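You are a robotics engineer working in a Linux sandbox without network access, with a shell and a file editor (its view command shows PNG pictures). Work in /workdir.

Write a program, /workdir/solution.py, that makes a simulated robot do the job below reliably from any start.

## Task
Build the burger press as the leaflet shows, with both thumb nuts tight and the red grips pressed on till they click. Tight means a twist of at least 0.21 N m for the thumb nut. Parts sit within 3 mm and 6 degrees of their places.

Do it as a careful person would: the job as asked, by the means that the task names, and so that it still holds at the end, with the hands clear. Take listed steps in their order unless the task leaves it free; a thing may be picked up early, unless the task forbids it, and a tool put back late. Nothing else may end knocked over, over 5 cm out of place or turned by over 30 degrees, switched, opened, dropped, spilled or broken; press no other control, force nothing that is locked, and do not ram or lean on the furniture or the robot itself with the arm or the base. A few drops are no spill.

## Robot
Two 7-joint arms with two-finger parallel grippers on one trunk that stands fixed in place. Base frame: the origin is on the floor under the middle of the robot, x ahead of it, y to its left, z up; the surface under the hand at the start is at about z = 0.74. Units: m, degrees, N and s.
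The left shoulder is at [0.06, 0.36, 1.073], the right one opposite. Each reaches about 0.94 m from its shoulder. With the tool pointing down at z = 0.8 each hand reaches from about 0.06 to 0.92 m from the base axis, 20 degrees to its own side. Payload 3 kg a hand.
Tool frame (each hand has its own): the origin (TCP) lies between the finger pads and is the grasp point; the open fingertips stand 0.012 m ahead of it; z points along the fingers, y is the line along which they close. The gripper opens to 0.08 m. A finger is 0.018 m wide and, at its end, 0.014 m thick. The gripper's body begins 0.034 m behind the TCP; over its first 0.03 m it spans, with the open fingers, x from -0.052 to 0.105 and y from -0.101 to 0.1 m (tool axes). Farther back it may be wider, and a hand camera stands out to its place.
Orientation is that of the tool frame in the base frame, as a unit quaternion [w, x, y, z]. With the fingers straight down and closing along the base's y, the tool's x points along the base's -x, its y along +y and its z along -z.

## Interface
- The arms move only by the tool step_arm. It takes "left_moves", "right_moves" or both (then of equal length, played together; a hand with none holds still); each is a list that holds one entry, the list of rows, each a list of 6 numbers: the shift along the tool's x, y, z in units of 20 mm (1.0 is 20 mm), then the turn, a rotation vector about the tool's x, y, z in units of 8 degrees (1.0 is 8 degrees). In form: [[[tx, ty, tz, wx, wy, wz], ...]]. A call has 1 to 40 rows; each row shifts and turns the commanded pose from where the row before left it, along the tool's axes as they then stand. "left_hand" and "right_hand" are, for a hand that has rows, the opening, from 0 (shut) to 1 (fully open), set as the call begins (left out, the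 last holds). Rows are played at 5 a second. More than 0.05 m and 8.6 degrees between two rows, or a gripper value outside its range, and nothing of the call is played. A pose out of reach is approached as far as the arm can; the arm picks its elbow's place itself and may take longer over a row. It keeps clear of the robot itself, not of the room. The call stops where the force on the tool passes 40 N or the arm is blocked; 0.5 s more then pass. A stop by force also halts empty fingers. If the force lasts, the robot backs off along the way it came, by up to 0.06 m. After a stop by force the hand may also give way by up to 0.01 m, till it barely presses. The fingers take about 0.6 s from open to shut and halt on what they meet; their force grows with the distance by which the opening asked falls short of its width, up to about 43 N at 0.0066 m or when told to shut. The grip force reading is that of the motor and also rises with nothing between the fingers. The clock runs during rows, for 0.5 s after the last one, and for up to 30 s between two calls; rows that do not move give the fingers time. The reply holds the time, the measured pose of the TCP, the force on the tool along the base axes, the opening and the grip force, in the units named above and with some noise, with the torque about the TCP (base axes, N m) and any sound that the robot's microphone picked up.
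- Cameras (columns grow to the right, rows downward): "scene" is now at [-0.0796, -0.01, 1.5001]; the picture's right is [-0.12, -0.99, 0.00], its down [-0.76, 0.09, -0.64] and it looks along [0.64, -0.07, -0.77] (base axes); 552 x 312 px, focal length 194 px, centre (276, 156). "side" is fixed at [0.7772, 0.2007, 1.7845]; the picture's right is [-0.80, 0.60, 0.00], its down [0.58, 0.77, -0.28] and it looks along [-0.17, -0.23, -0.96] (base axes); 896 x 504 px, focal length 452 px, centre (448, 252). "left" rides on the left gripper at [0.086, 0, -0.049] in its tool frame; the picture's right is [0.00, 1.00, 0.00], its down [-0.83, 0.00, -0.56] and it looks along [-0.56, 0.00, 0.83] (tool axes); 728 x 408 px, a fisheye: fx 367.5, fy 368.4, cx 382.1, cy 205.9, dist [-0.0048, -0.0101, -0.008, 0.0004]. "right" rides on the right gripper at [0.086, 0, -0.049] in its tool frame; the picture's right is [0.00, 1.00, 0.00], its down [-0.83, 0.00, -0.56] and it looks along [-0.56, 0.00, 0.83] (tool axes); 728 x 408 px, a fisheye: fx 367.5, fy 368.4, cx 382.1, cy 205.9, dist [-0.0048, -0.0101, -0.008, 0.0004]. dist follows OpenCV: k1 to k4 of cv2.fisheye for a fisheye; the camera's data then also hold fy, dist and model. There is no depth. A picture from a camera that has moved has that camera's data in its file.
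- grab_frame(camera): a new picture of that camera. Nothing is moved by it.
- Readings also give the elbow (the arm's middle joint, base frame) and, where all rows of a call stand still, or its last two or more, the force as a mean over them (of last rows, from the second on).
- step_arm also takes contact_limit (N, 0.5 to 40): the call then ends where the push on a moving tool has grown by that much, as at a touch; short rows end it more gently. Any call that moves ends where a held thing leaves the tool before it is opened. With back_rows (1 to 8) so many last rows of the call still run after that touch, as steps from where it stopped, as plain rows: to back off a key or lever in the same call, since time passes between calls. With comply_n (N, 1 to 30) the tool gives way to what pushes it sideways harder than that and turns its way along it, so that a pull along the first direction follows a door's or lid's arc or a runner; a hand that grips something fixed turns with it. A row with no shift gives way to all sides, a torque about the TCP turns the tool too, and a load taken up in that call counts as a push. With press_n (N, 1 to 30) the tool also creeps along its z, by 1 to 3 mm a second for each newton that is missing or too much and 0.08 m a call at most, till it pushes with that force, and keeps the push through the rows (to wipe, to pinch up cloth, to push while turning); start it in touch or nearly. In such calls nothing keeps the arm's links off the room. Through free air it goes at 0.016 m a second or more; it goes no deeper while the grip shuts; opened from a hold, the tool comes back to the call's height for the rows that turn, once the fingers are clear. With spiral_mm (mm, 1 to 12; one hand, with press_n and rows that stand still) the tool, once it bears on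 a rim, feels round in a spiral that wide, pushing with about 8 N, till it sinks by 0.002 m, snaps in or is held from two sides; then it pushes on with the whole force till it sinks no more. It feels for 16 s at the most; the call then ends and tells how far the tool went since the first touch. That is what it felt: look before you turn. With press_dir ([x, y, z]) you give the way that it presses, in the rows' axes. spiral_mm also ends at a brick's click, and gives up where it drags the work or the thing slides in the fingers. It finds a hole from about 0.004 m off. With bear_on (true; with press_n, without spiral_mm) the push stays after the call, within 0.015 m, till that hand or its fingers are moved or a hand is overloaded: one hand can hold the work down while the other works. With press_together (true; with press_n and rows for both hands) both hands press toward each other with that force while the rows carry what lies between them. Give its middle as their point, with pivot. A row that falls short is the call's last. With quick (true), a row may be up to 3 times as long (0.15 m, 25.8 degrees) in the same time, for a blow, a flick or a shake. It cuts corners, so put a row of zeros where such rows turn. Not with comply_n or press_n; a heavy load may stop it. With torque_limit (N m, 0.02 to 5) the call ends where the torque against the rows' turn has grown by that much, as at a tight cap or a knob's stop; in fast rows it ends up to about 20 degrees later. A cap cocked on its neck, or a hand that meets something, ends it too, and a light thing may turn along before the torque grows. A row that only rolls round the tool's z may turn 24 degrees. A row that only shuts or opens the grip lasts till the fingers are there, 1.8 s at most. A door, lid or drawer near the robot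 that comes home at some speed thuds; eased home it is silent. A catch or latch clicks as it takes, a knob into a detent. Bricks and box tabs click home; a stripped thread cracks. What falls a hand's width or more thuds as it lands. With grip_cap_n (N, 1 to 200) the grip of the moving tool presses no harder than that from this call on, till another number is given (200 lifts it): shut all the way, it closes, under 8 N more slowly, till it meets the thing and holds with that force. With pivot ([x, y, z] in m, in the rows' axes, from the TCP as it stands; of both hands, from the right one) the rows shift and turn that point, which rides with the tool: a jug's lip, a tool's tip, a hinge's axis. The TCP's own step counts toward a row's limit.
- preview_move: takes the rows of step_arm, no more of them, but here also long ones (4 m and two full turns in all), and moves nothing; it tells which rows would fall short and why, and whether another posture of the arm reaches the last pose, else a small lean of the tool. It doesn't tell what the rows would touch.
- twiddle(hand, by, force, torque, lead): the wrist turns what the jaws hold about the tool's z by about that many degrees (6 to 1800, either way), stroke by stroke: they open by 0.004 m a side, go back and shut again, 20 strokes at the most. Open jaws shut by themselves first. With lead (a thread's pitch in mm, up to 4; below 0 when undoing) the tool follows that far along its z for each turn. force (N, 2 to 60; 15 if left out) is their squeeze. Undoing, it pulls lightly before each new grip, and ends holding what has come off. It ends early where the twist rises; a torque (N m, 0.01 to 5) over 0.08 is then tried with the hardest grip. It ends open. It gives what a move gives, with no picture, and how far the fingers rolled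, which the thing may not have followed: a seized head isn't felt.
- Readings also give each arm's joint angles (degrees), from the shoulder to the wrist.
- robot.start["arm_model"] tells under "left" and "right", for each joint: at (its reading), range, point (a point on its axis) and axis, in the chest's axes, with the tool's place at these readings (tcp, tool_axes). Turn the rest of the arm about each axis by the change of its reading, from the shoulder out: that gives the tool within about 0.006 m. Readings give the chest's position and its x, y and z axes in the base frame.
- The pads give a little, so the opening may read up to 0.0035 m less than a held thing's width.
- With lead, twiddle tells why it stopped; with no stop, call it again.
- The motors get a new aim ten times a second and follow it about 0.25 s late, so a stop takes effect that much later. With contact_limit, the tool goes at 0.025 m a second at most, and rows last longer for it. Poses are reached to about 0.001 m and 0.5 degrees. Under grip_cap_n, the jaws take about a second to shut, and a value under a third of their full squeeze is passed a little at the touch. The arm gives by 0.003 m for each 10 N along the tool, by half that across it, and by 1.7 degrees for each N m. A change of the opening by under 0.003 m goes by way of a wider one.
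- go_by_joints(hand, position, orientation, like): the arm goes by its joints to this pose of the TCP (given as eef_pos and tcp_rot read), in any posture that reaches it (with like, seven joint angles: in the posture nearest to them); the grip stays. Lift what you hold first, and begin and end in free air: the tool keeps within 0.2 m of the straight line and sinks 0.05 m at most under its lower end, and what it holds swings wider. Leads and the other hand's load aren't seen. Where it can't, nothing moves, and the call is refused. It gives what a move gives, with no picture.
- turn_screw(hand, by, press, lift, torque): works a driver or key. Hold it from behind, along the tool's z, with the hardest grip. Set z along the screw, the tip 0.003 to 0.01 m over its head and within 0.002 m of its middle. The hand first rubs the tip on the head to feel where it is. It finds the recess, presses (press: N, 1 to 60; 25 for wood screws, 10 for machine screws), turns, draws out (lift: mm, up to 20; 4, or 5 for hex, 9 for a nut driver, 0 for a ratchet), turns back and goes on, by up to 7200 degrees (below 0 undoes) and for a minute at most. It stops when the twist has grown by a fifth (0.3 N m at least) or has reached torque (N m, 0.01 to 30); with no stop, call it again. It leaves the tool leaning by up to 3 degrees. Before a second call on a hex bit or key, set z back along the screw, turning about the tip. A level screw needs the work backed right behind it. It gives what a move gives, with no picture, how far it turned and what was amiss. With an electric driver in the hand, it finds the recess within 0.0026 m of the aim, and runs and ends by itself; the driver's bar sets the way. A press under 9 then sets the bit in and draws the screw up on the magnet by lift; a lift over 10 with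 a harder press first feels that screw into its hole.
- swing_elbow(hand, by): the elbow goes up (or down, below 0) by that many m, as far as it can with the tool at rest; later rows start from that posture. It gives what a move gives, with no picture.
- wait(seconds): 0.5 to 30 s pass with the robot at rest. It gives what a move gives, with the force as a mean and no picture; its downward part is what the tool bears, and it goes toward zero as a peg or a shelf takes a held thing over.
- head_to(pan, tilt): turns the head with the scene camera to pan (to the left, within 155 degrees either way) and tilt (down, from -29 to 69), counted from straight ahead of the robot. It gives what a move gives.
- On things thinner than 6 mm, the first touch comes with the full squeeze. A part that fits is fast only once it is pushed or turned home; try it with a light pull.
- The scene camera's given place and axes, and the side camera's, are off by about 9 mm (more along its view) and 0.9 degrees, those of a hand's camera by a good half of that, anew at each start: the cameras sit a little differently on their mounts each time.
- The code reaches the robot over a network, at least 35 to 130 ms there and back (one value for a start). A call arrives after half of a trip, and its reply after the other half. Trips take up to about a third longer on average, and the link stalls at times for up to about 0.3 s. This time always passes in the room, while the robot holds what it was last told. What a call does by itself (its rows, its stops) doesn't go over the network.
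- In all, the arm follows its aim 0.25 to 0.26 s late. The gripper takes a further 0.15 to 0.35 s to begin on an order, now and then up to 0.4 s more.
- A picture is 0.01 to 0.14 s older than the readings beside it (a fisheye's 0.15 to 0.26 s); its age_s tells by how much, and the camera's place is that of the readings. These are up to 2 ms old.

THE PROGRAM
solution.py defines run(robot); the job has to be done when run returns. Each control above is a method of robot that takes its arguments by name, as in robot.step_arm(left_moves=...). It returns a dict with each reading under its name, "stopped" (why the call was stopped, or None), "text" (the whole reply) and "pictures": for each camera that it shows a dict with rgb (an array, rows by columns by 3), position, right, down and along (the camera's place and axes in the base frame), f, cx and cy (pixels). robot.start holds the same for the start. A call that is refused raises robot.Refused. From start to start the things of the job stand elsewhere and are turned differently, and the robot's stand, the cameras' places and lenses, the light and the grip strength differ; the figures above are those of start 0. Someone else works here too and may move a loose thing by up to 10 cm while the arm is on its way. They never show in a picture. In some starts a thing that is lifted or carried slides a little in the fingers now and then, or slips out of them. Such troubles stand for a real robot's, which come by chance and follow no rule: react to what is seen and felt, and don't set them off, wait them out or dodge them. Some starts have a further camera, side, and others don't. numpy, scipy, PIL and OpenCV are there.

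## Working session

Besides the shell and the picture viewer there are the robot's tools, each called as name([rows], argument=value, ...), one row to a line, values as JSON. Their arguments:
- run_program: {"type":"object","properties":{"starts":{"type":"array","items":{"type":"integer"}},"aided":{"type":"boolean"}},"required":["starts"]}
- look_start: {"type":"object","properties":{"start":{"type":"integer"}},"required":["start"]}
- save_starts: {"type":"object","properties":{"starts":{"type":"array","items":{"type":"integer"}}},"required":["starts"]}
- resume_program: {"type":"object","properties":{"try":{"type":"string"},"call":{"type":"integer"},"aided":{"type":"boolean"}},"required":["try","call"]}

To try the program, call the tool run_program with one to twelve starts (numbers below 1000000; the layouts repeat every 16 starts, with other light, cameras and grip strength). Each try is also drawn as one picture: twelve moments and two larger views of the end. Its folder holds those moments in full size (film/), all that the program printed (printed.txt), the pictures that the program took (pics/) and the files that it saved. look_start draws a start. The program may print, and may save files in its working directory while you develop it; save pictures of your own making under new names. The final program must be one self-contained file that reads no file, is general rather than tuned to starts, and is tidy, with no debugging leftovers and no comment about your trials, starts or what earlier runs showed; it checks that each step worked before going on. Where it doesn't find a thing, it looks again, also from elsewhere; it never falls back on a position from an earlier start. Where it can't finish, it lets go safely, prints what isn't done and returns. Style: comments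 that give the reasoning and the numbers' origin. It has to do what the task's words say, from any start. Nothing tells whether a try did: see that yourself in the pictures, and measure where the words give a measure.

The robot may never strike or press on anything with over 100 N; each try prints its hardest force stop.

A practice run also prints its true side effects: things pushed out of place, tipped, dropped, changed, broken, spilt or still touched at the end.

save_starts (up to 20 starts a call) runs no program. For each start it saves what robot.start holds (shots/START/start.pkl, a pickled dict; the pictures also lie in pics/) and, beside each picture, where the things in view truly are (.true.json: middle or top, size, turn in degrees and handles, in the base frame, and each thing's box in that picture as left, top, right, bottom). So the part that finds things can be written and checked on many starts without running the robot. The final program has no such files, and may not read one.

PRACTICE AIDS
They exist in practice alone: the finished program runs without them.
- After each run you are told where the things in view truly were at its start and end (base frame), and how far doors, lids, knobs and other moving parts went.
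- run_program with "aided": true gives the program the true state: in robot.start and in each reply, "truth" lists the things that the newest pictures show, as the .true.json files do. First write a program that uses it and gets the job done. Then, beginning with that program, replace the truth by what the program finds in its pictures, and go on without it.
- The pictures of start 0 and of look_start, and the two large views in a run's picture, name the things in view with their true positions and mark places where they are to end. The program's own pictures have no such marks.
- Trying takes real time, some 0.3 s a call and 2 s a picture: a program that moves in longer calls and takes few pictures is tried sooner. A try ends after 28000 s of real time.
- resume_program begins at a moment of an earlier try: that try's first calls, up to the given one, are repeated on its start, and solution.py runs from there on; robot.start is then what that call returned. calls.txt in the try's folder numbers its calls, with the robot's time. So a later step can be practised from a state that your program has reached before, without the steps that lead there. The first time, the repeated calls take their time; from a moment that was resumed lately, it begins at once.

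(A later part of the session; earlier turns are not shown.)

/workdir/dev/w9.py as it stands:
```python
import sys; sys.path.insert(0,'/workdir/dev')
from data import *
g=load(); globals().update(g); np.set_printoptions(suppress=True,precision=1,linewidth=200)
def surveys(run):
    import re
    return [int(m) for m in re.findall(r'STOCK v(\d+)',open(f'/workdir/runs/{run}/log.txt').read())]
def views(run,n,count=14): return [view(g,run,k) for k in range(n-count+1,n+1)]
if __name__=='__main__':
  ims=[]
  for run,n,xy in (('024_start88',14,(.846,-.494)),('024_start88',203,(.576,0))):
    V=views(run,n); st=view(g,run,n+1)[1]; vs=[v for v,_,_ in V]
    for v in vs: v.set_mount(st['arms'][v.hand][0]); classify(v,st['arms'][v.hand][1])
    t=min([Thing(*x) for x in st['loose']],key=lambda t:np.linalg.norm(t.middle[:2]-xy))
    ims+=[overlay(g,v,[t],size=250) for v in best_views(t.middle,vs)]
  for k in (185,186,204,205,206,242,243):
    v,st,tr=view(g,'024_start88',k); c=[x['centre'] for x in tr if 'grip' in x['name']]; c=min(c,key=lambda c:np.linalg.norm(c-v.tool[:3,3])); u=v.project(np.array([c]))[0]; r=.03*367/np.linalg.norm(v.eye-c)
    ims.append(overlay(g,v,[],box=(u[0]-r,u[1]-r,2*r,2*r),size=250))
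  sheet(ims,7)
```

```bash
cd /workdir; cat src/c_shape.py; cat dev/w10.py
```

```text
# ---------------------------------------------------------------- the parts' shapes

class Shape:
    """A part as turned solids and a slab; the origin is the middle of its foot, z its axis.

    A solid is (x, profile), with the profile as (radius, height) from the bottom up.  A slab is
    (half length, profile), with half widths for radii.  A mark is a circle on a flat face, such
    as a hole's mouth: (x, radius, height, 1 on top or -1 underneath).  All are in millimetres.
    """

    def __init__(self, solids=(), slab=None, marks=()):
        edges, bands, drums, self.block = [], [], [], None
        for x, profile in solids:
            x, profile = x / 1000, np.array(profile) / 1000
            normals = self.normals(profile)
            for (r, h), below, above in zip(profile, normals, normals[1:]):
                edges.append(self.edge(*self.circle(x, r), h, below, above, below @ above < 0.6))
            for start, step, normal in zip(profile, np.diff(profile, axis=0), normals[1:]):
                if step[1] > 0:
                    count = int(np.ceil(np.linalg.norm(step) / 0.002))
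                    bands += [(x, *(start + step * (k + 0.5) / count), *normal) for k in range(count)]
                    drums.append((x, start[0] + min(step[0], 0), start[1], start[1] + step[1]))
        if slab is not None:
            length, profile = slab[0] / 1000, np.array(slab[1]) / 1000
            normals = self.normals(profile)
            self.block = np.r_[length, profile[-1]]
            for (width, h), below, above in zip(profile, normals, normals[1:]):
                outline = self.rectangle(length + width - profile[0, 0], width)
                edges.append(self.edge(*outline, h, below, above, True))
        for x, r, h, facing in marks:
            edges.append(self.edge(*self.circle(x / 1000, r / 1000), h / 1000, (0, facing), (0, facing), True))
        self.edges = np.vstack(edges)       # rows: point, tangent, the two faces' normals, sharp
        self.bands = np.array(bands).reshape(-1, 5)
        self.drums = np.array(drums).reshape(-1, 4)
        self.corners = self.edges[:, :3]
        self.height = self.corners[:, 2].max()
        self.radius = np.hypot(self.corners[:, 0], self.corners[:, 1]).max()
        self.surface = np.vstack([self.corners[::2], *self.faces()])

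    def faces(self):
        """Points about 6 mm apart on the sides and the tops."""
        for x, r, h, _, _ in self.bands[::3]:
            yield self.circle(x, r)[0][::3] + Z * h
        for x, r, _, high in self.drums:
            for inner in np.arange(0.003, r - 0.004, 0.006):
                yield self.circle(x, inner)[0][::3] + Z * high
        if self.block is not None:
            length, width, high = self.block
            yield np.array(list(itertools.product(np.arange(0.004 - length, length, 0.006),
                                                  np.arange(0.004 - width, width, 0.006), [high])))

    @staticmethod
    def normals(profile):
        return np.vstack([[0, -1], unit(np.diff(profile, axis=0)[:, ::-1] * [1, -1]), [0, 1]])

    @staticmethod
    def circle(x, r):
        out = np.array([heading(a) for a in np.linspace(0, 360, max(12, int(r / 0.0003)), False)])
        return out * r + X * x, out

    @staticmethod
    def rectangle(length, width):
        sides = [(out * far + np.cross(Z, out) * t, out)
                 for out, far, half in ((X, length, width), (-X, length, width), (Y, width, length), (-Y, width, length))
                 for t in np.linspace(0.002 - half, half - 0.002, int(half / 0.0015))]
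        return np.array(sides).transpose(1, 0, 2)

    @staticmethod
    def edge(points, out, h, below, above, sharp):
        return np.column_stack([points + Z * h, np.cross(Z, out), out * below[0] + Z * below[1],
                                out * above[0] + Z * above[1], np.full(len(out), sharp)])

    def contour(self, eye):
        """The edges facing an eye: points, tangents, and outward directions (zero if inside)."""
        e = self.edges
        first, second = (((eye - e[:, :3]) * e[:, k:k + 3]).sum(1) > 0 for k in (6, 9))
        outline = first != second
        keep = outline | (first & (e[:, 12] > 0))
        found = [np.column_stack([e[:, :6], (e[:, 6:9] + e[:, 9:12]) * outline[:, None]])[keep]]
        # A turned face's outline runs where its normal is square to the line of sight.
        x, r, h, nr, nz = self.bands.T
        cos = (r + nz / nr * (h - eye[2])) / (np.hypot(eye[0] - x, eye[1]) + 1e-9)
        for side in (1, -1):
            a = np.arctan2(eye[1], eye[0] - x) + side * np.arccos(np.clip(cos, -1, 1))
            c, s = np.cos(a), np.sin(a)
            found.append(np.column_stack([x + r * c, r * s, h, -nz * c, -nz * s, nr,
                                          nr * c, nr * s, nz])[abs(cos) < 1])
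        found = np.vstack(found)
        return found[:, :3], found[:, 3:6], found[:, 6:]

    def hides(self, points, eye, grow=-0.0003):
        """Which points lie behind this shape; shrunk a little, it doesn't hide its own edges."""
        ray = eye - points
        ray = np.where(abs(ray) < 1e-9, 1e-9, ray)
        x, r, low, high = self.drums.T
        px, py, pz = points[:, :1] - x, points[:, 1:2], points[:, 2:]
        a, b = (ray[:, :2] ** 2).sum(1)[:, None], px * ray[:, :1] + py * ray[:, 1:2]
        root = np.sqrt(np.maximum(b * b - a * (px * px + py * py - (r + grow) ** 2), 0))
        t0, t1 = (low - grow - pz) / ray[:, 2:], (high + grow - pz) / ray[:, 2:]
        enter = np.maximum(np.maximum((-b - root) / a, np.minimum(t0, t1)), 0)
        hidden = (enter < np.minimum(np.minimum((root - b) / a, np.maximum(t0, t1)), 1)).any(1)
        if self.block is not None:
            t0 = (self.block * [-1, -1, 0] - grow - points) / ray
            t1 = (self.block + grow - points) / ray
            enter = np.maximum(np.minimum(t0, t1).max(1), 0)
            hidden |= enter < np.minimum(np.maximum(t0, t1).min(1), 1)
        return hidden


# Sizes measured on close pictures and between the fingers.
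PEGS, POSTS = (-78, 0, 78), (-125, 125)
PEG, POST, FOOT = [(6.2, 19), (6.2, 21.5), (4.5, 23.3)], [(3.9, 19), (3.9, 129.3), (2.8, 131)], [(8, 0), (8, 3)]
SHAPES = {
    "base": Shape([(x, PEG) for x in PEGS] + [(x, shape) for x in POSTS for shape in (POST, FOOT)],
                  slab=(144.7, [(49.6, 3), (49.6, 17.1), (48.2, 18.7)])),
    "disc": Shape([(0, [(26.2, 0), (26.2, 10.3)])]),
    "ring": Shape([(0, [(29.3, 0), (29.3, 40)])], marks=[(0, 27.2, 40, 1), (0, 27.2, 0, -1)]),
    "plunger": Shape([(0, [(26.3, 0), (26.3, 12.5), (5.9, 12.5), (5.9, 89), (4, 93)])]),
    "tube": Shape([(0, [(10, 0), (10, 70)])], marks=[(0, 4.5, 70, 1), (0, 4.5, 0, -1)]),
    "bar": Shape(slab=(145, [(15, 0), (15, 12)]),
                 marks=[(x, 6.5 if x in PEGS else 4.3, h, facing)
                        for x in PEGS + POSTS for h, facing in ((12, 1), (0, -1))]),
    "nut": Shape([(0, [(8.8, 0), (8.8, 6), (15.7, 6), (15.7, 18)])], marks=[(0, 4, 18, 1), (0, 4, 0, -1)]),
    "grip": Shape([(0, [(12.5, 0), (12.8, 13), (15.2, 13), (17.7, 16.4), (18.1, 20.5), (17.7, 24.4),
                        (15.6, 28.3), (11.2, 31), (5, 32.1)])], marks=[(0, 6, 0, -1)]),
}


class Thing:
    """A part of the kit and where it is believed to be."""

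    def __init__(self, kind, pose):
        self.kind, self.shape, self.pose = kind, SHAPES[kind], pose

    @property
    def axis(self):
        return self.pose[:3, 2]

    @property
    def middle(self):
        return self.pose[:3, 3] + self.axis * self.shape.height / 2

    def hides(self, points, eye, **how):
        return self.shape.hides(to_local(self.pose, points), to_local(self.pose, eye), **how)


def copies(group, pose):
    """A copy of a rigid group of things, with the first of them at this pose."""
    shift = pose @ np.linalg.inv(group[0].pose)
    return [Thing(thing.kind, shift @ thing.pose) for thing in group]


# ---------------------------------------------------------------- fitting shapes to pictures

def visible_contour(group, view, others):
    """Rows of point, tangent and outward direction along the group's edges in a view."""
    found = []
    for thing in group:
        points, tangents, outward = thing.shape.contour(to_local(thing.pose, view.eye))
        rotation = thing.pose[:3, :3].T
        found.append(np.hstack([to_world(thing.pose, points), tangents @ rotation, outward @ rotation]))
    found = np.vstack(found)
    # Points closer together than about three pixels would only repeat each other.
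    found = found[::max(1, int(np.linalg.norm(group[0].middle - view.eye) / 0.16))]
    found = found[view.sees(view.project(found[:, :3]))]
    for thing in group:
        found = found[~thing.hides(found[:, :3], view.eye)]
    for thing in others:
        if len(found) and thing not in group:
            found = found[~thing.hides(found[:, :3], view.eye, grow=0.0005)]
    return found


def project_across(view, points, directions):
    """The points' pixels, and how far these move for a metre along the directions."""
    pixels = view.project(points)
    return pixels, (view.project(points + 1e-4 * directions) - pixels) * 1e4


def find_edges(view, points, tangents, reach):
    """Looks across each contour point, within about reach metres, for an edge in the picture.

    Gives the direction of the search in space, how far off the edge is along it, the edge's
    strength (0 to 1), and the pixels per metre there.
    """
    across = unit(np.cross(tangents, points - view.eye))
    pixels, step = project_across(view, points, across)
    along = unit(project_across(view, points, tangents)[1])
    normal = along[:, ::-1] * [1, -1]
    scale = (step * normal).sum(1)
    normal, scale = normal * np.sign(scale)[:, None], abs(scale) + 1e-6
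    window = np.maximum(reach * scale, 1.2)[:, None]
    half = int(min(2 * np.median(window), 30)) + 2
    t = np.arange(-half, half + 1.0)
    line = pixels[:, None] + normal[:, None] * t[:, None]
    colour = sum(sample(view.rgb, line + k * along[:, None]).astype(np.float32) for k in (-1.3, 0, 1.3)) / 3
    # Contrast relative to the brightness, so that edges in shadow count like those in the light.
    slope = np.linalg.norm(colour[:, 2:] - colour[:, :-2], axis=2)
    contrast = (slope / (colour[:, 1:-1].mean(2) + 50))[:, 1:-1]
    before, here, after = slope[:, :-2], slope[:, 1:-1], slope[:, 2:]
    peak = (here > before) & (here >= after) & view.sees(line[:, 2:-2])
    offset = t[2:-2] + 0.5 * (after - before) / np.maximum(2 * here - before - after, 1e-6) * peak
    strength = peak * contrast ** 2 / (contrast ** 2 + 0.13 ** 2)
    best = np.arange(len(points)), (strength * np.exp(-0.5 * (offset / window) ** 2)).argmax(1)
    return across, offset[best] / scale, strength[best], scale


def edge_equations(view, contour, reach, pivot):
    """Weighted equations for the shift, and the turn about the pivot, that brings edges home."""
    points = contour[:, :3]
    across, offset, strength, scale = find_edges(view, points, contour[:, 3:6], reach)
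    doubt = np.maximum(reach, 0.9 / scale)
    weight = np.sqrt(strength) / (1 + (offset / doubt) ** 2) / (0.7 * doubt + 0.0004)
    return np.hstack([across, np.cross(points - pivot, across)]) * weight[:, None], offset * weight


def motion(change, pivot):
    """The transform for a solution of these equations."""
    return moved(turned(np.eye(4), Rotation.from_rotvec(change[3:]).as_matrix(), pivot), change[:3])


# How far a pose may be wrong along (m) and about (degrees) each axis.  This settles what the
# views leave open, such as the depth in a single picture.
FREE = (0.02, 0.02, 0.02, 30, 30, 30)
SLIDING = (0.02, 0.02, 1e-6, 0.001, 0.001, 20)


def fit(group, views, others=(), reaches=(0.004, 0.002, 0.001, 0.0005), slack=FREE, axes=np.eye(3)):
    """Moves a rigid group of things until their edges lie on those in the views."""
    firmness = 1 / np.r_[slack[:3], np.radians(slack[3:])]
    root = linalg.block_diag(axes, axes) * firmness
    prior = root @ root.T
    total = np.zeros(6)
    for reach in reaches:
        contours = [(v, c) for v in views for c in [visible_contour(group, v, others)] if len(c) > 5]
        for _ in range(3):
            pivot = group[0].middle
            matrix, vector = prior, -prior @ total
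            for view, contour in contours:
                rows, offsets = edge_equations(view, contour, reach, pivot)
                matrix, vector = matrix + rows.T @ rows, vector + rows.T @ offsets
            change = np.linalg.solve(matrix, vector)
            total += change
            step = motion(change, pivot)
            for thing in group:
                thing.pose = step @ thing.pose
            for _, contour in contours:
                contour[:, :3] = to_world(step, contour[:, :3])
            if np.linalg.norm(change[:3]) + 0.03 * np.linalg.norm(change[3:]) < 0.1 * reach:
                break


def agreement(group, views, others=()):
    """The share of the group's visible edges that the views confirm; 0 if hardly any are in view."""
    scores = [np.zeros(8)]
    for view in views:
        contour = visible_contour(group, view, others)
        if len(contour) > 5:
            _, offset, strength, scale = find_edges(view, contour[:, :3], contour[:, 3:6], 0.0005)
            scores.append(strength * np.exp(-0.5 * (offset / np.maximum(0.0006, 1 / scale)) ** 2))
    return float(np.concatenate(scores).mean())


def refine_mounts(things, views, mounts):
    """Improves the mounts and the things' poses together, on the things' edges in all views."""
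    count = 12 + 6 * len(things)
    for reach in (0.0015, 0.001, 0.0007, 0.0005, 0.0005, 0.0005):
        # Damping holds back what no picture shows, such as a round part's spin.
        matrix, vector = np.diag(np.tile([1e4] * 3 + [30.0] * 3, count // 6)), np.zeros(count)
        for view, (n, thing) in itertools.product(views, enumerate(things)):
            contour = visible_contour([thing], view, neighbours(thing, things))
            if len(contour) > 5:
                rows, offsets = edge_equations(view, contour, reach, thing.middle)
                about_eye = rows[:, 3:] + np.cross(thing.middle - view.eye, rows[:, :3])
                rows = np.hstack([-rows[:, :3] @ view.pose[:3, :3], -about_eye @ view.pose[:3, :3], rows])
                index = np.r_[np.arange(6) + 6 * HANDS.index(view.hand), np.arange(6) + 12 + 6 * n]
                matrix[np.ix_(index, index)] += rows.T @ rows
                vector[index] += rows.T @ offsets
        changes = np.linalg.solve(matrix, vector).reshape(-1, 6)
        for hand, change in zip(HANDS, changes):
            mounts[hand] = mounts[hand] + change
        for view in views:
            view.set_mount(mounts[view.hand])
        for thing, change in zip(things, changes[2:]):
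            thing.pose = motion(change, thing.middle) @ thing.pose


def neighbours(thing, things):
    """The things near enough to hide some of this one."""
    return [t for t in things if t is not thing
            and np.linalg.norm(t.middle - thing.middle) < t.shape.radius + thing.shape.radius + 0.06]


import sys; sys.path.insert(0,'/workdir/dev')
from w9 import *
def cases(kind='grip'):
    for run in sorted(glob.glob('/workdir/runs/02[134]_*')):
        run=run.split('/')[-1]; seen=[]
        for n in sorted(set(surveys(run))):
            if not os.path.exists(f'/workdir/runs/{run}/v{n+1:03d}.pkl'): continue
            T={}
            for k in range(n-13,n+1):
                for x in pickle.load(open(f'/workdir/runs/{run}/v{k:03d}.pkl','rb'))[2] or []:
                    if KIND.get(x['name'])==kind and x['centre'][2]<.8: T[tuple(np.round(x['centre'],2))]=x
            new=[x for key,x in T.items() if key not in seen and (x['tilt']>5 or (n==14 and key==min(T)))]; seen+=list(T)
            if new: yield run,n,new
def load_case(run,n):
    V=views(run,n); st=view(g,run,n+1)[1]; vs=[v for v,_,_ in V]
    for v in vs: v.set_mount(st['arms'][v.hand][0]); classify(v,st['arms'][v.hand][1])
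    return vs,bench(g,run,9999,st)
def scores(t,close):
    s=[]
    for v in close:
        c=visible_contour([t],v,())
        if len(c)>5:
            _,o,st,sc=find_edges(v,c[:,:3],c[:,3:6],.0005); s.append(st*np.exp(-.5*(o/np.maximum(.0006,1/sc))**2))
    s=np.concatenate(s+[np.zeros(1)]); return s.mean(),(s-.3).sum(),credibility(t,close,())
if __name__=='__main__':
  part=int(sys.argv[1])
  for i,(run,n,new) in enumerate(cases()):
    if i%2!=part: continue
    vs,b=load_case(run,n)
    for x in new:
        c=np.array(x['centre']); close=best_views(c,vs); R=[]
        for tilt,k in ((0,1),(45,6),(90,8),(135,6),(180,1)):
            for a in np.arange(k)*360/k:
                r=turn(heading(a),tilt); t=Thing('grip',pose_of(c+[.001,-.001,0]-r[:,2]*.016,r)); fit([t],close,(),(.003,.002,.001,.0005))
                R.append((abs(angle_between(t.axis,Z)-x['tilt'])<8 and np.linalg.norm(t.middle-c)<.0025,*scores(t,close)))
        R=np.array(R); ok=R[:,0]>0
        best=lambda m:'%.2f %4.0f %.2f'%tuple(R[m,1:].max(0)) if m.any() else '-'
        print(run[-2:],n,'tilt',x['tilt'],'true',best(ok),'| false',best(~ok),ok.sum(),flush=True)
```

```bash
cd /workdir; cat src/i_job.py
```

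```text
# ---------------------------------------------------------------- the job

# Where the two cameras survey from: their place, the way they face (from straight ahead) and how
# far they look up from straight down.  Together they show each spot from above and from all sides.
SURVEY = (((0.38, 0.26, 1.10, 0, 28), (0.38, -0.20, 1.10, 0, 28)),
          ((0.42, 0.00, 1.08, 0, 22), (0.42, -0.52, 1.08, 0, 22)),
          ((0.62, 0.20, 1.09, -10, 12), (0.62, -0.30, 1.09, 10, 12)),
          ((0.60, 0.36, 1.06, -75, 30), (0.60, -0.56, 1.06, 75, 30)),
          ((0.76, 0.22, 1.10, -140, 8), (0.78, -0.48, 1.10, 140, 8)),
          ((0.66, 0.30, 1.04, -150, 40), (0.78, -0.17, 1.10, 150, 8)),
          ((0.60, -0.02, 1.06, -100, 10), (0.58, -0.50, 1.04, 120, 35)))
SURVEY_SHIFTS = ((0, 0, 0), (-0.04, 0.05, -0.02), (0.03, -0.04, 0.01), (-0.08, -0.02, 0.03))
PARKED = {"left": pose_of((0.42, 0.50, 1.08), DOWN), "right": pose_of((0.42, -0.52, 1.08), DOWN)}
NUT_TORQUE = 0.25               # a fifth over the 0.21 N m that count as tight
NUT_PITCH = 1.25                # mm, that of an M8 thread
SPIRALS = {"tube": 2, "bar": 4}  # searches for a hole, one for each edge that can catch; more only drag the base
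PATIENCE = 12                   # so many moves in a row may bring the press no further


class Job:
    def __init__(self, robot):
        reading = dict(robot.start)
        self.arms = {hand: Arm(robot, hand, reading) for hand in HANDS}
        self.bench, self.surveys = Bench(), 0

    # ------------------------------------------------------------ looking

    def move_both(self, goals):
        arms = list(self.arms.values())
        count = max(len(arc(arm.hand, arm.pose, goals[arm.hand])) for arm in arms)
        rows = {arm.hand + "_moves": rows_of(arm.pose, arc(arm.hand, arm.pose, goals[arm.hand], count)) + [[0] * 6] * 3
                for arm in arms}
        for first in range(0, count + 3, 40):
            if arms[0].call("step_arm", **{name: [way[first:first + 40]] for name, way in rows.items()},
                            left_hand=1, right_hand=1):
                return

    def take_views(self):
        """Pictures of the whole table, from other places than the last time."""
        shift, views = SURVEY_SHIFTS[self.surveys % len(SURVEY_SHIFTS)], []
        self.surveys += 1
        for cameras in SURVEY:
            goals = {}
            for hand, (*place, facing, up) in zip(HANDS, cameras):
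                rotation = turn(Z, facing) @ turn(Y, 34.2 - up) @ DOWN
                goals[hand] = pose_of(np.add(place, shift) - rotation @ CAMERA_ON_TOOL[:3, 3], rotation)
            self.move_both(goals)
            views += [arm.look(settled=True) for arm in self.arms.values()]
        self.move_both(PARKED)
        return views

    def set_mounts(self, mounts, views):
        for hand, arm in self.arms.items():
            arm.mount = mounts[hand]
        for view in views:
            view.set_mount(mounts[view.hand])

    def first_survey(self):
        """Calibrates the cameras, maps the table and finds the kit."""
        views = self.take_views()
        mounts, spots = calibrate(views)
        self.set_mounts(mounts, views)
        for arm in self.arms.values():
            arm.wood = wood_tone([view for view in views if view.hand == arm.hand])
        for view in views:
            classify(view, self.arms[view.hand].wood)
        self.bench.table = Table(views, spots)
        self.bench.take_stock(views)
        refine_mounts(self.bench.things, views, mounts)
        self.set_mounts(mounts, views)
        self.bench.take_stock(views)
        self.search(views)

    def search(self, views=()):
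        """Surveys the table, and while parts are missing, once or twice more."""
        for _ in range(3):
            if views and not self.bench.missing():
                break
            views = [*views, *self.take_views()]
            self.bench.take_stock(views)
        if self.bench.base is None:
            raise Trouble("the base is nowhere to be seen")

    def check_loose(self, part, views):
        """Corrects a loose part's pose from close by, and makes sure that it is still there."""
        others, before = neighbours(part, self.bench.things), part.middle
        slack = SLIDING if part.axis[2] > 0.9999 else (0.01, 0.01, 0.0003, 2, 2, 2)
        fit([part], views, others, (0.007, 0.005, 0.003, 0.002, 0.001, 0.0005), slack)
        # A neighbour may hide it.  Otherwise it scores 0.33 or more, and an empty spot 0.2 at the most.
        hidden = len(visible_contour([part], views[-1], others)) < 25
        if (not hidden and credibility(part, views[-1:], others) < 0.27) or np.linalg.norm(part.middle - before) > 0.008:
            self.bench.doubt(part)
            raise Trouble(f"the {part.kind} isn't where it was")

    def check_press(self, views, hiding=()):
        if not self.bench.follow_press(views, hiding):
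            raise Trouble("the base isn't where it was")

    def look_around(self, arm, seat):
        """Looks from where the hand has let go, and from either side; gives the part seen in the seat.

        The base slides easily and may rock on the mat's edge, so it is measured anew after each touch.
        """
        bench = self.bench
        views, above = [arm.look()], arm.lifted(arm.pose, bench.clear_height)
        for side in (1, -1):
            arm.travel(aside(arm.hand, above, side), bench.clear_height)
            views.append(arm.look())
        self.check_press(views, [] if seat in bench.built else [Thing(seat.kind, bench.seat_pose(seat, seat.rest))])
        return bench.seated(seat, views)

    def check_hold(self, arm, view):
        """Measures how the part sits in the fingers; tells whether it has slid in them."""
        part, tool, others = arm.load, view.tool, ()
        expected = tool @ np.linalg.inv(arm.hold)
        steady = Thing(part.kind, expected)
        fit([steady], [view], others, (0.002, 0.001, 0.0005), (0.003, 0.001, 1e-5, 0.01, 0.01, 1), tool[:3, :3])
        # The pads leave it free to slide along them and to swing about the line between them.
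        guesses = [Thing(part.kind, moved(turned(expected, turn(tool[:3, 1], swung), tool[:3, 3]), slid * tool[:3, 2]))
                   for swung, slid in ((0, 0), (0, 0.006), (-12, 0), (12, 0), (-25, 0), (25, 0))]
        for guess in guesses:
            fit([guess], [view], others, slack=(0.01, 0.001, 0.005, 0.3, 10, 1), axes=tool[:3, :3])
        best = max(guesses, key=lambda guess: agreement([guess], [view]))
        slid = agreement([steady], [view]) < 0.8 * agreement([best], [view]) and agreement([best], [view]) > SEEN
        part.pose = (best if slid else steady).pose
        arm.hold = np.linalg.inv(part.pose) @ tool
        return slid

    # ------------------------------------------------------------ handling

    def free_arm(self, hand):
        """The arm that is to work, with the other one out of its way."""
        for arm in self.arms.values():
            if arm.hand != hand and distance(arm.pose, PARKED[arm.hand]) > 0.02:
                arm.travel(PARKED[arm.hand], self.bench.clear_height)
        return self.arms[hand]

    def reach(self, arm, goal):
        """Glides to a goal where nothing should be in the way, and remembers it if something is."""
        touched = arm.glide(goal)
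        if not touched and distance(arm.pose, goal) > 0.004:        # after a long way, the arm is up to 6 mm off
            touched = arm.glide(goal)
        if distance(arm.pose, goal) > (0.002 if touched else 0.005):
            self.bench.table.bumps.append(goal)
            raise Trouble(f"the {arm.hand} hand didn't get all the way down")

    def pick(self, arm, part, plan):
        """Takes hold of a loose part, looking at it from above and again between the fingers."""
        (opening, drag), views = plan.approach, []
        part.pose = plan.start
        hold = np.linalg.inv(part.pose) @ moved(part.pose @ plan.hold, drag)
        arm.travel(backed(part.pose @ hold, 0.05), self.bench.clear_height, opening)
        for away in (0.05, 0):
            self.reach(arm, backed(part.pose @ hold, away))
            views.append(arm.look())
            try:
                self.check_loose(part, views)
            except Trouble:
                self.bench.table.bumps.append(part.pose @ hold)     # the next look is to be from elsewhere
                raise
        if distance(arm.pose, part.pose @ hold) > 0.001:
            self.reach(arm, part.pose @ hold)
        before = arm.pose
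        arm.set_fingers(0)
        if not -0.0045 < arm.opening - width_of(part.kind) < 0.003:     # the pads give by up to 3.5 mm
            self.bench.table.bumps.append(before)
            arm.set_fingers(opening)
            raise Trouble(f"the fingers missed the {part.kind}")
        # In closing, the pads have centred the part between them and set it square to them.
        held = np.linalg.inv(before) @ part.pose
        side, square = (held[:3, 1], Y * np.sign(held[1, 1])) if part.kind == "bar" else (held[:3, 2], held[:3, 2] * [1, 0, 1])
        held = turned(held, swing(side, square), np.zeros(3))
        held = moved(held, -Y * held[1, 3])
        arm.load, arm.hold, arm.held_at = part, np.linalg.inv(held), arm.opening
        arm.source = Thing(part.kind, part.pose)
        self.bench.loose.remove(part)
        self.bench.handled.add(part.kind)

    def release(self, arm):
        """Lets go of a part that has been set down loose."""
        part = arm.load
        arm.let_go()
        self.bench.loose.append(part)
        return part

    def set_down(self, arm, goal):
        """Puts the held part down at a free place."""
        arm.travel(moved(goal @ arm.hold, 0.03 * Z), self.bench.clear_height)
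        self.check_hold(arm, arm.look())
        self.reach(arm, moved(goal @ arm.hold, 0.006 * Z))
        arm.glide(moved(goal @ arm.hold, -0.003 * Z), limit=3, stride=0.002)
        part = self.release(arm)
        part.pose = goal
        self.check_loose(part, [arm.look()])

    def slide(self, arm, plan):
        """Draws the bar over the ground; its friction comes to about 3 N."""
        arm.glide(moved(arm.pose, plan.goal[:3, 3] - plan.start[:3, 3] - plan.approach.drag + 0.001 * Z), limit=12)
        part = self.release(arm)
        part.pose = self.bench.table.rest("bar", part.middle, swing(part.axis, Z) @ part.pose[:3, :3]).pose
        self.check_loose(part, [arm.look()])

    def aim(self, arm, seat, spin):
        """Looks at the held part and at its seat; gives the part's pose for letting it go there."""
        bench, part = self.bench, arm.load
        view = arm.look()
        slid = self.check_hold(arm, view)
        self.check_press([view], [part])
        goal = bench.seat_pose(seat, seat.let_go) @ spin
        # What the part goes onto has some play in its own seat.
        for other, thing in bench.built.items():
            if other.along == seat.along and other.kind == GOES_ONTO.get(seat.kind):
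                fit([thing], [view], bench.press + [part], (0.0015, 0.001, 0.0005), (0.001, 0.001, 1e-5, 0.01, 0.01, 1), goal[:3, :3])
                goal = moved(goal, goal[:3, :3] @ (to_local(goal, thing.pose[:3, 3]) * [1, 1, 0]))
        if slid:
            goal = bench.best_pose(arm.hand, part, arm.hold, [Thing(part.kind, goal)])
            if goal is None:
                raise Trouble(f"the {part.kind} has slid too far in the fingers")
        if slid or seat.kind == "bar":
            arm.travel(moved(goal @ arm.hold, goal[:3, 2] * (seat.mouth - seat.let_go + 0.02)), bench.clear_height)
        return goal

    def line_up(self, arm, seat, goal):
        """Brings the held part down to the mouth of its seat; tells whether it got there."""
        depth = seat.mouth - seat.let_go
        # Each short step takes out what is left of the arm's own error.
        for above in (0.012, 0.007, 0.003):
            if arm.glide(moved(goal @ arm.hold, goal[:3, 2] * (depth + above))):
                break
        if to_local(goal, arm.load.pose[:3, 3])[2] > depth + 0.007:
            self.bench.table.bumps.append(goal @ arm.hold)
            return False
        return True

    @staticmethod
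    def lower(arm, seat, goal):
        """Lets the held part down into its seat by touch; tells whether it may be let go."""
        up, spirals = goal[:3, 2], SPIRALS.get(seat.kind, 1)
        # From halfway down, a part that binds in the fingers drops home once it is free.  Only the
        # bar would hang, on the small step where a post's thread ends.
        enough = 0.003 if seat.kind == "bar" else (seat.mouth - seat.let_go) / 2

        def height():
            return to_local(goal, arm.load.pose[:3, 3])[2]

        for limit in (TOUCH,) * (2 * spirals + 1) + (10, 15):
            before = height()
            arm.glide(moved(arm.pose, -up * (before + (0 if seat.kind == "tube" else 0.003))), limit, 0.003)
            stuck = height() > before - 0.001
            if "heard: snap" in arm.reading["text"] or height() < min(enough, 1 if stuck else 0.003):
                return True
            if height() > enough and (stuck or seat.kind == "disc"):
                if not spirals:
                    return False
                spirals -= 1
                arm.step([[0] * 6] * 2, press_n=10, spiral_mm=4, press_dir=(-up @ arm.pose[:3, :3]).tolist())
                if "heard: snap" in arm.reading["text"] or (seat.kind == "disc" and "it sank" in arm.reading["text"]):
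                    return True
        return height() < enough

    def insert(self, arm, seat, goal):
        """Brings the held part into its seat, with a second try if need be."""
        bench = self.bench
        if seat.kind == "bar" and distance(arm.load.pose, goal) < 0.03 and self.lower(arm, seat, goal):
            return      # it hung on its posts already
        for _ in range(2):
            spin = pose_of(rotation=bench.base.pose[:3, :3].T @ goal[:3, :3])
            above = bench.seat_pose(seat, seat.mouth + 0.02) @ spin @ arm.hold
            self.draw_out(arm, seat)
            # From straight above, the bar would hide the press.
            arm.travel(aside(arm.hand, above, 1) if seat.kind == "bar" else above, bench.clear_height)
            goal = self.aim(arm, seat, spin)
            if self.line_up(arm, seat, goal) and self.lower(arm, seat, goal):
                return
        self.draw_out(arm, seat)
        raise Trouble(f"the {seat.kind} won't go into its place")

    def draw_out(self, arm, seat):
        """Lifts the held part gently out of a seat that it has entered; one that jams is left there."""
        mouth = self.bench.seat_pose(seat, seat.mouth + 0.02)
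        x, y, z = to_local(mouth, arm.load.pose[:3, 3])
        if np.hypot(x, y) < 0.01 and z < 0 and arm.glide(moved(arm.pose, -z * mouth[:3, 2]), limit=9):
            arm.let_go()
            raise Trouble(f"the {seat.kind} jams")

    def mount(self, arm, seat, goal):
        """Puts the held part in its seat, and checks that it stays there."""
        bench = self.bench
        self.insert(arm, seat, goal)
        if seat.kind == "grip" and "heard: snap" in arm.reading["text"]:
            bench.built[seat] = Thing(seat.kind, bench.seat_pose(seat, seat.rest))
            bench.fast.add(seat)
        arm.let_go()
        part = self.look_around(arm, seat)
        if seat not in bench.fast:
            if part is None:
                raise Trouble(f"the {seat.kind} hasn't stayed in its place")
            bench.built[seat] = part

    def fasten(self, seat):
        """Takes hold of a nut or a grip that sits on its post or stem, and makes it fast."""
        bench, part = self.bench, self.bench.built[seat]
        hold = pose_of(Z * {"nut": 0.016, "grip": 0.025}[seat.kind], DOWN)
        site = bench.site(part, hold[None], PLAYS[1:2])
        (_, pose, approach), hand = min([(site.best(hand, 0), hand) for hand in HANDS], key=lambda entry: entry[0][0])
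        if pose is None:
            raise Trouble(f"a {seat.kind} is out of reach")
        arm, part.pose = self.free_arm(hand), pose
        arm.travel(backed(part.pose @ hold, 0.04), bench.clear_height, approach.opening)
        self.check_press([arm.look()])
        for away in (0.012, 0.005, 0):
            self.reach(arm, backed(part.pose @ hold, away))
        arm.set_fingers(0)
        if abs(arm.opening - width_of(seat.kind)) > 0.004:
            arm.let_go()
            raise Trouble(f"the fingers missed the {seat.kind}")
        firm = self.tighten(arm) if seat.kind == "nut" else self.push_on(arm)
        part.pose = bench.seat_pose(seat, seat.rest)
        arm.let_go()
        # One that jams above its rest isn't fast, whatever it feels like.
        if (seen := self.look_around(arm, seat)) is not None:
            bench.built[seat] = seen
        if not firm or seen is None or distance(seen.pose, bench.seat_pose(seat, seat.rest)) > 0.003:
            raise Trouble(f"a {seat.kind} isn't fast yet")
        bench.fast.add(seat)

    @staticmethod
    def tighten(arm):
        """Runs a nut down its thread, about six turns, and pulls it tight; tells whether it is."""
        arm.glide(backed(arm.pose, -0.003), stride=0.002)       # onto the start of its thread
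        for _ in range(6):
            # Asked for more torque, the quick strokes would slip over the nut and shake the base about.
            arm.call("twiddle", hand=arm.hand, by=1080, force=15, torque=0.1, lead=NUT_PITCH)
            if "nothing" in arm.reading["text"]:
                return False
            if "rose to the torque" in arm.reading["text"] and Job.pull_tight(arm):
                return True
        return False

    @staticmethod
    def pull_tight(arm):
        """Turns a nut slowly with the hardest grip, till the twist is ample or the pads slip."""
        arm.set_fingers(width_of("nut") + 2 * PLAYS[-1])
        past_middle = posture(arm.hand, arm.pose)[4] * (1 if arm.hand == "right" else -1)
        arm.roll(-max(past_middle - 20, 0), pace=16)        # leaves the last joint room for the stroke
        arm.set_fingers(0)
        twists = []
        while len(twists) < 10 and sum(twists[-3:]) < 3 * 1.4 * NUT_TORQUE:
            twists.append(arm.roll(11, pace=4))
        # Single readings scatter by 0.07 N m, and fall while the pads ride over the nut's lobes.
        return np.mean(sorted(twists)[-3:]) > NUT_TORQUE

    @staticmethod
    def push_on(arm):
        """Presses a grip on till it clicks, or bears 15 N, which is thrice what its catch needs."""
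        return arm.glide(backed(arm.pose, -0.015), limit=15, stride=0.003)

    # ------------------------------------------------------------ the course of the work

    def advance(self, seats):
        """Does the next thing toward finishing one of the leaflet's steps."""
        kind, empty = seats[0].kind, [seat for seat in seats if seat not in self.bench.built]
        if not empty:
            return self.fasten(self.bench.left_to_do(seats)[0])
        if not any(thing.kind == kind for thing in self.bench.loose):
            raise Trouble(f"no {kind} is to be seen")
        part, seat, plan = self.bench.plan_next(empty)
        if plan.hand is None:
            self.bench.doubt(part)
            raise Trouble(f"the {kind} can't be got at")
        arm = self.free_arm(plan.hand)
        self.pick(arm, part, plan)
        if seat:
            return self.mount(arm, seat, plan.goal)
        return self.slide(arm, plan) if kind == "bar" else self.set_down(arm, plan.goal)

    def put_away(self, arm):
        """Sets a held part down at a free place; failing that, where the hand is."""
        bench, part = self.bench, arm.load
        with contextlib.suppress(Trouble):
            places = itertools.chain([[arm.source] if rests(arm.source, bench.table) else []], bench.resting_places(part))
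            goals = (bench.best_pose(arm.hand, part, arm.hold, group) for group in places)
            goal = next((goal for goal in goals if goal is not None), None)
            if goal is None:
                spot = next(bench.free_spots(part), arm.source.middle)
                goal = bench.table.rest(part.kind, spot, part.pose[:3, :3]).pose
            self.set_down(arm, goal)
        if arm.load:
            with contextlib.suppress(Trouble):
                arm.glide(moved(arm.pose, -0.25 * Z))
            arm.let_go()

    def empty_hands(self):
        """Sets down whatever is held, and brings both hands clear of the work."""
        for arm in self.arms.values():
            if arm.load:
                self.put_away(arm)
        for arm in self.arms.values():
            with contextlib.suppress(Trouble):
                arm.travel(PARKED[arm.hand], self.bench.clear_height)

    def work(self):
        """Goes through the leaflet's steps for as long as that brings the press further."""
        furthest, idle = 0, 0
        while self.bench.next_step() and idle < PATIENCE:
            try:
                self.advance(self.bench.next_step())
            except Trouble as trouble:
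                print(f"Looking the table over again: {trouble}.")
                self.empty_hands()
                self.search()
            progress = len(self.bench.built) + len(self.bench.fast)
            furthest, idle = max(furthest, progress), 0 if progress > furthest else idle + 1


def run(robot):
    job = Job(robot)
    try:
        job.first_survey()
        job.work()
    except Trouble as trouble:
        print(f"Giving up: {trouble}.")
    job.empty_hands()
    undone = [f"{len(left)} x {left[0].kind}" for left in map(job.bench.left_to_do, STEPS) if left]
    print("Not done: " + ", ".join(undone) if undone else "The press is built.")
```

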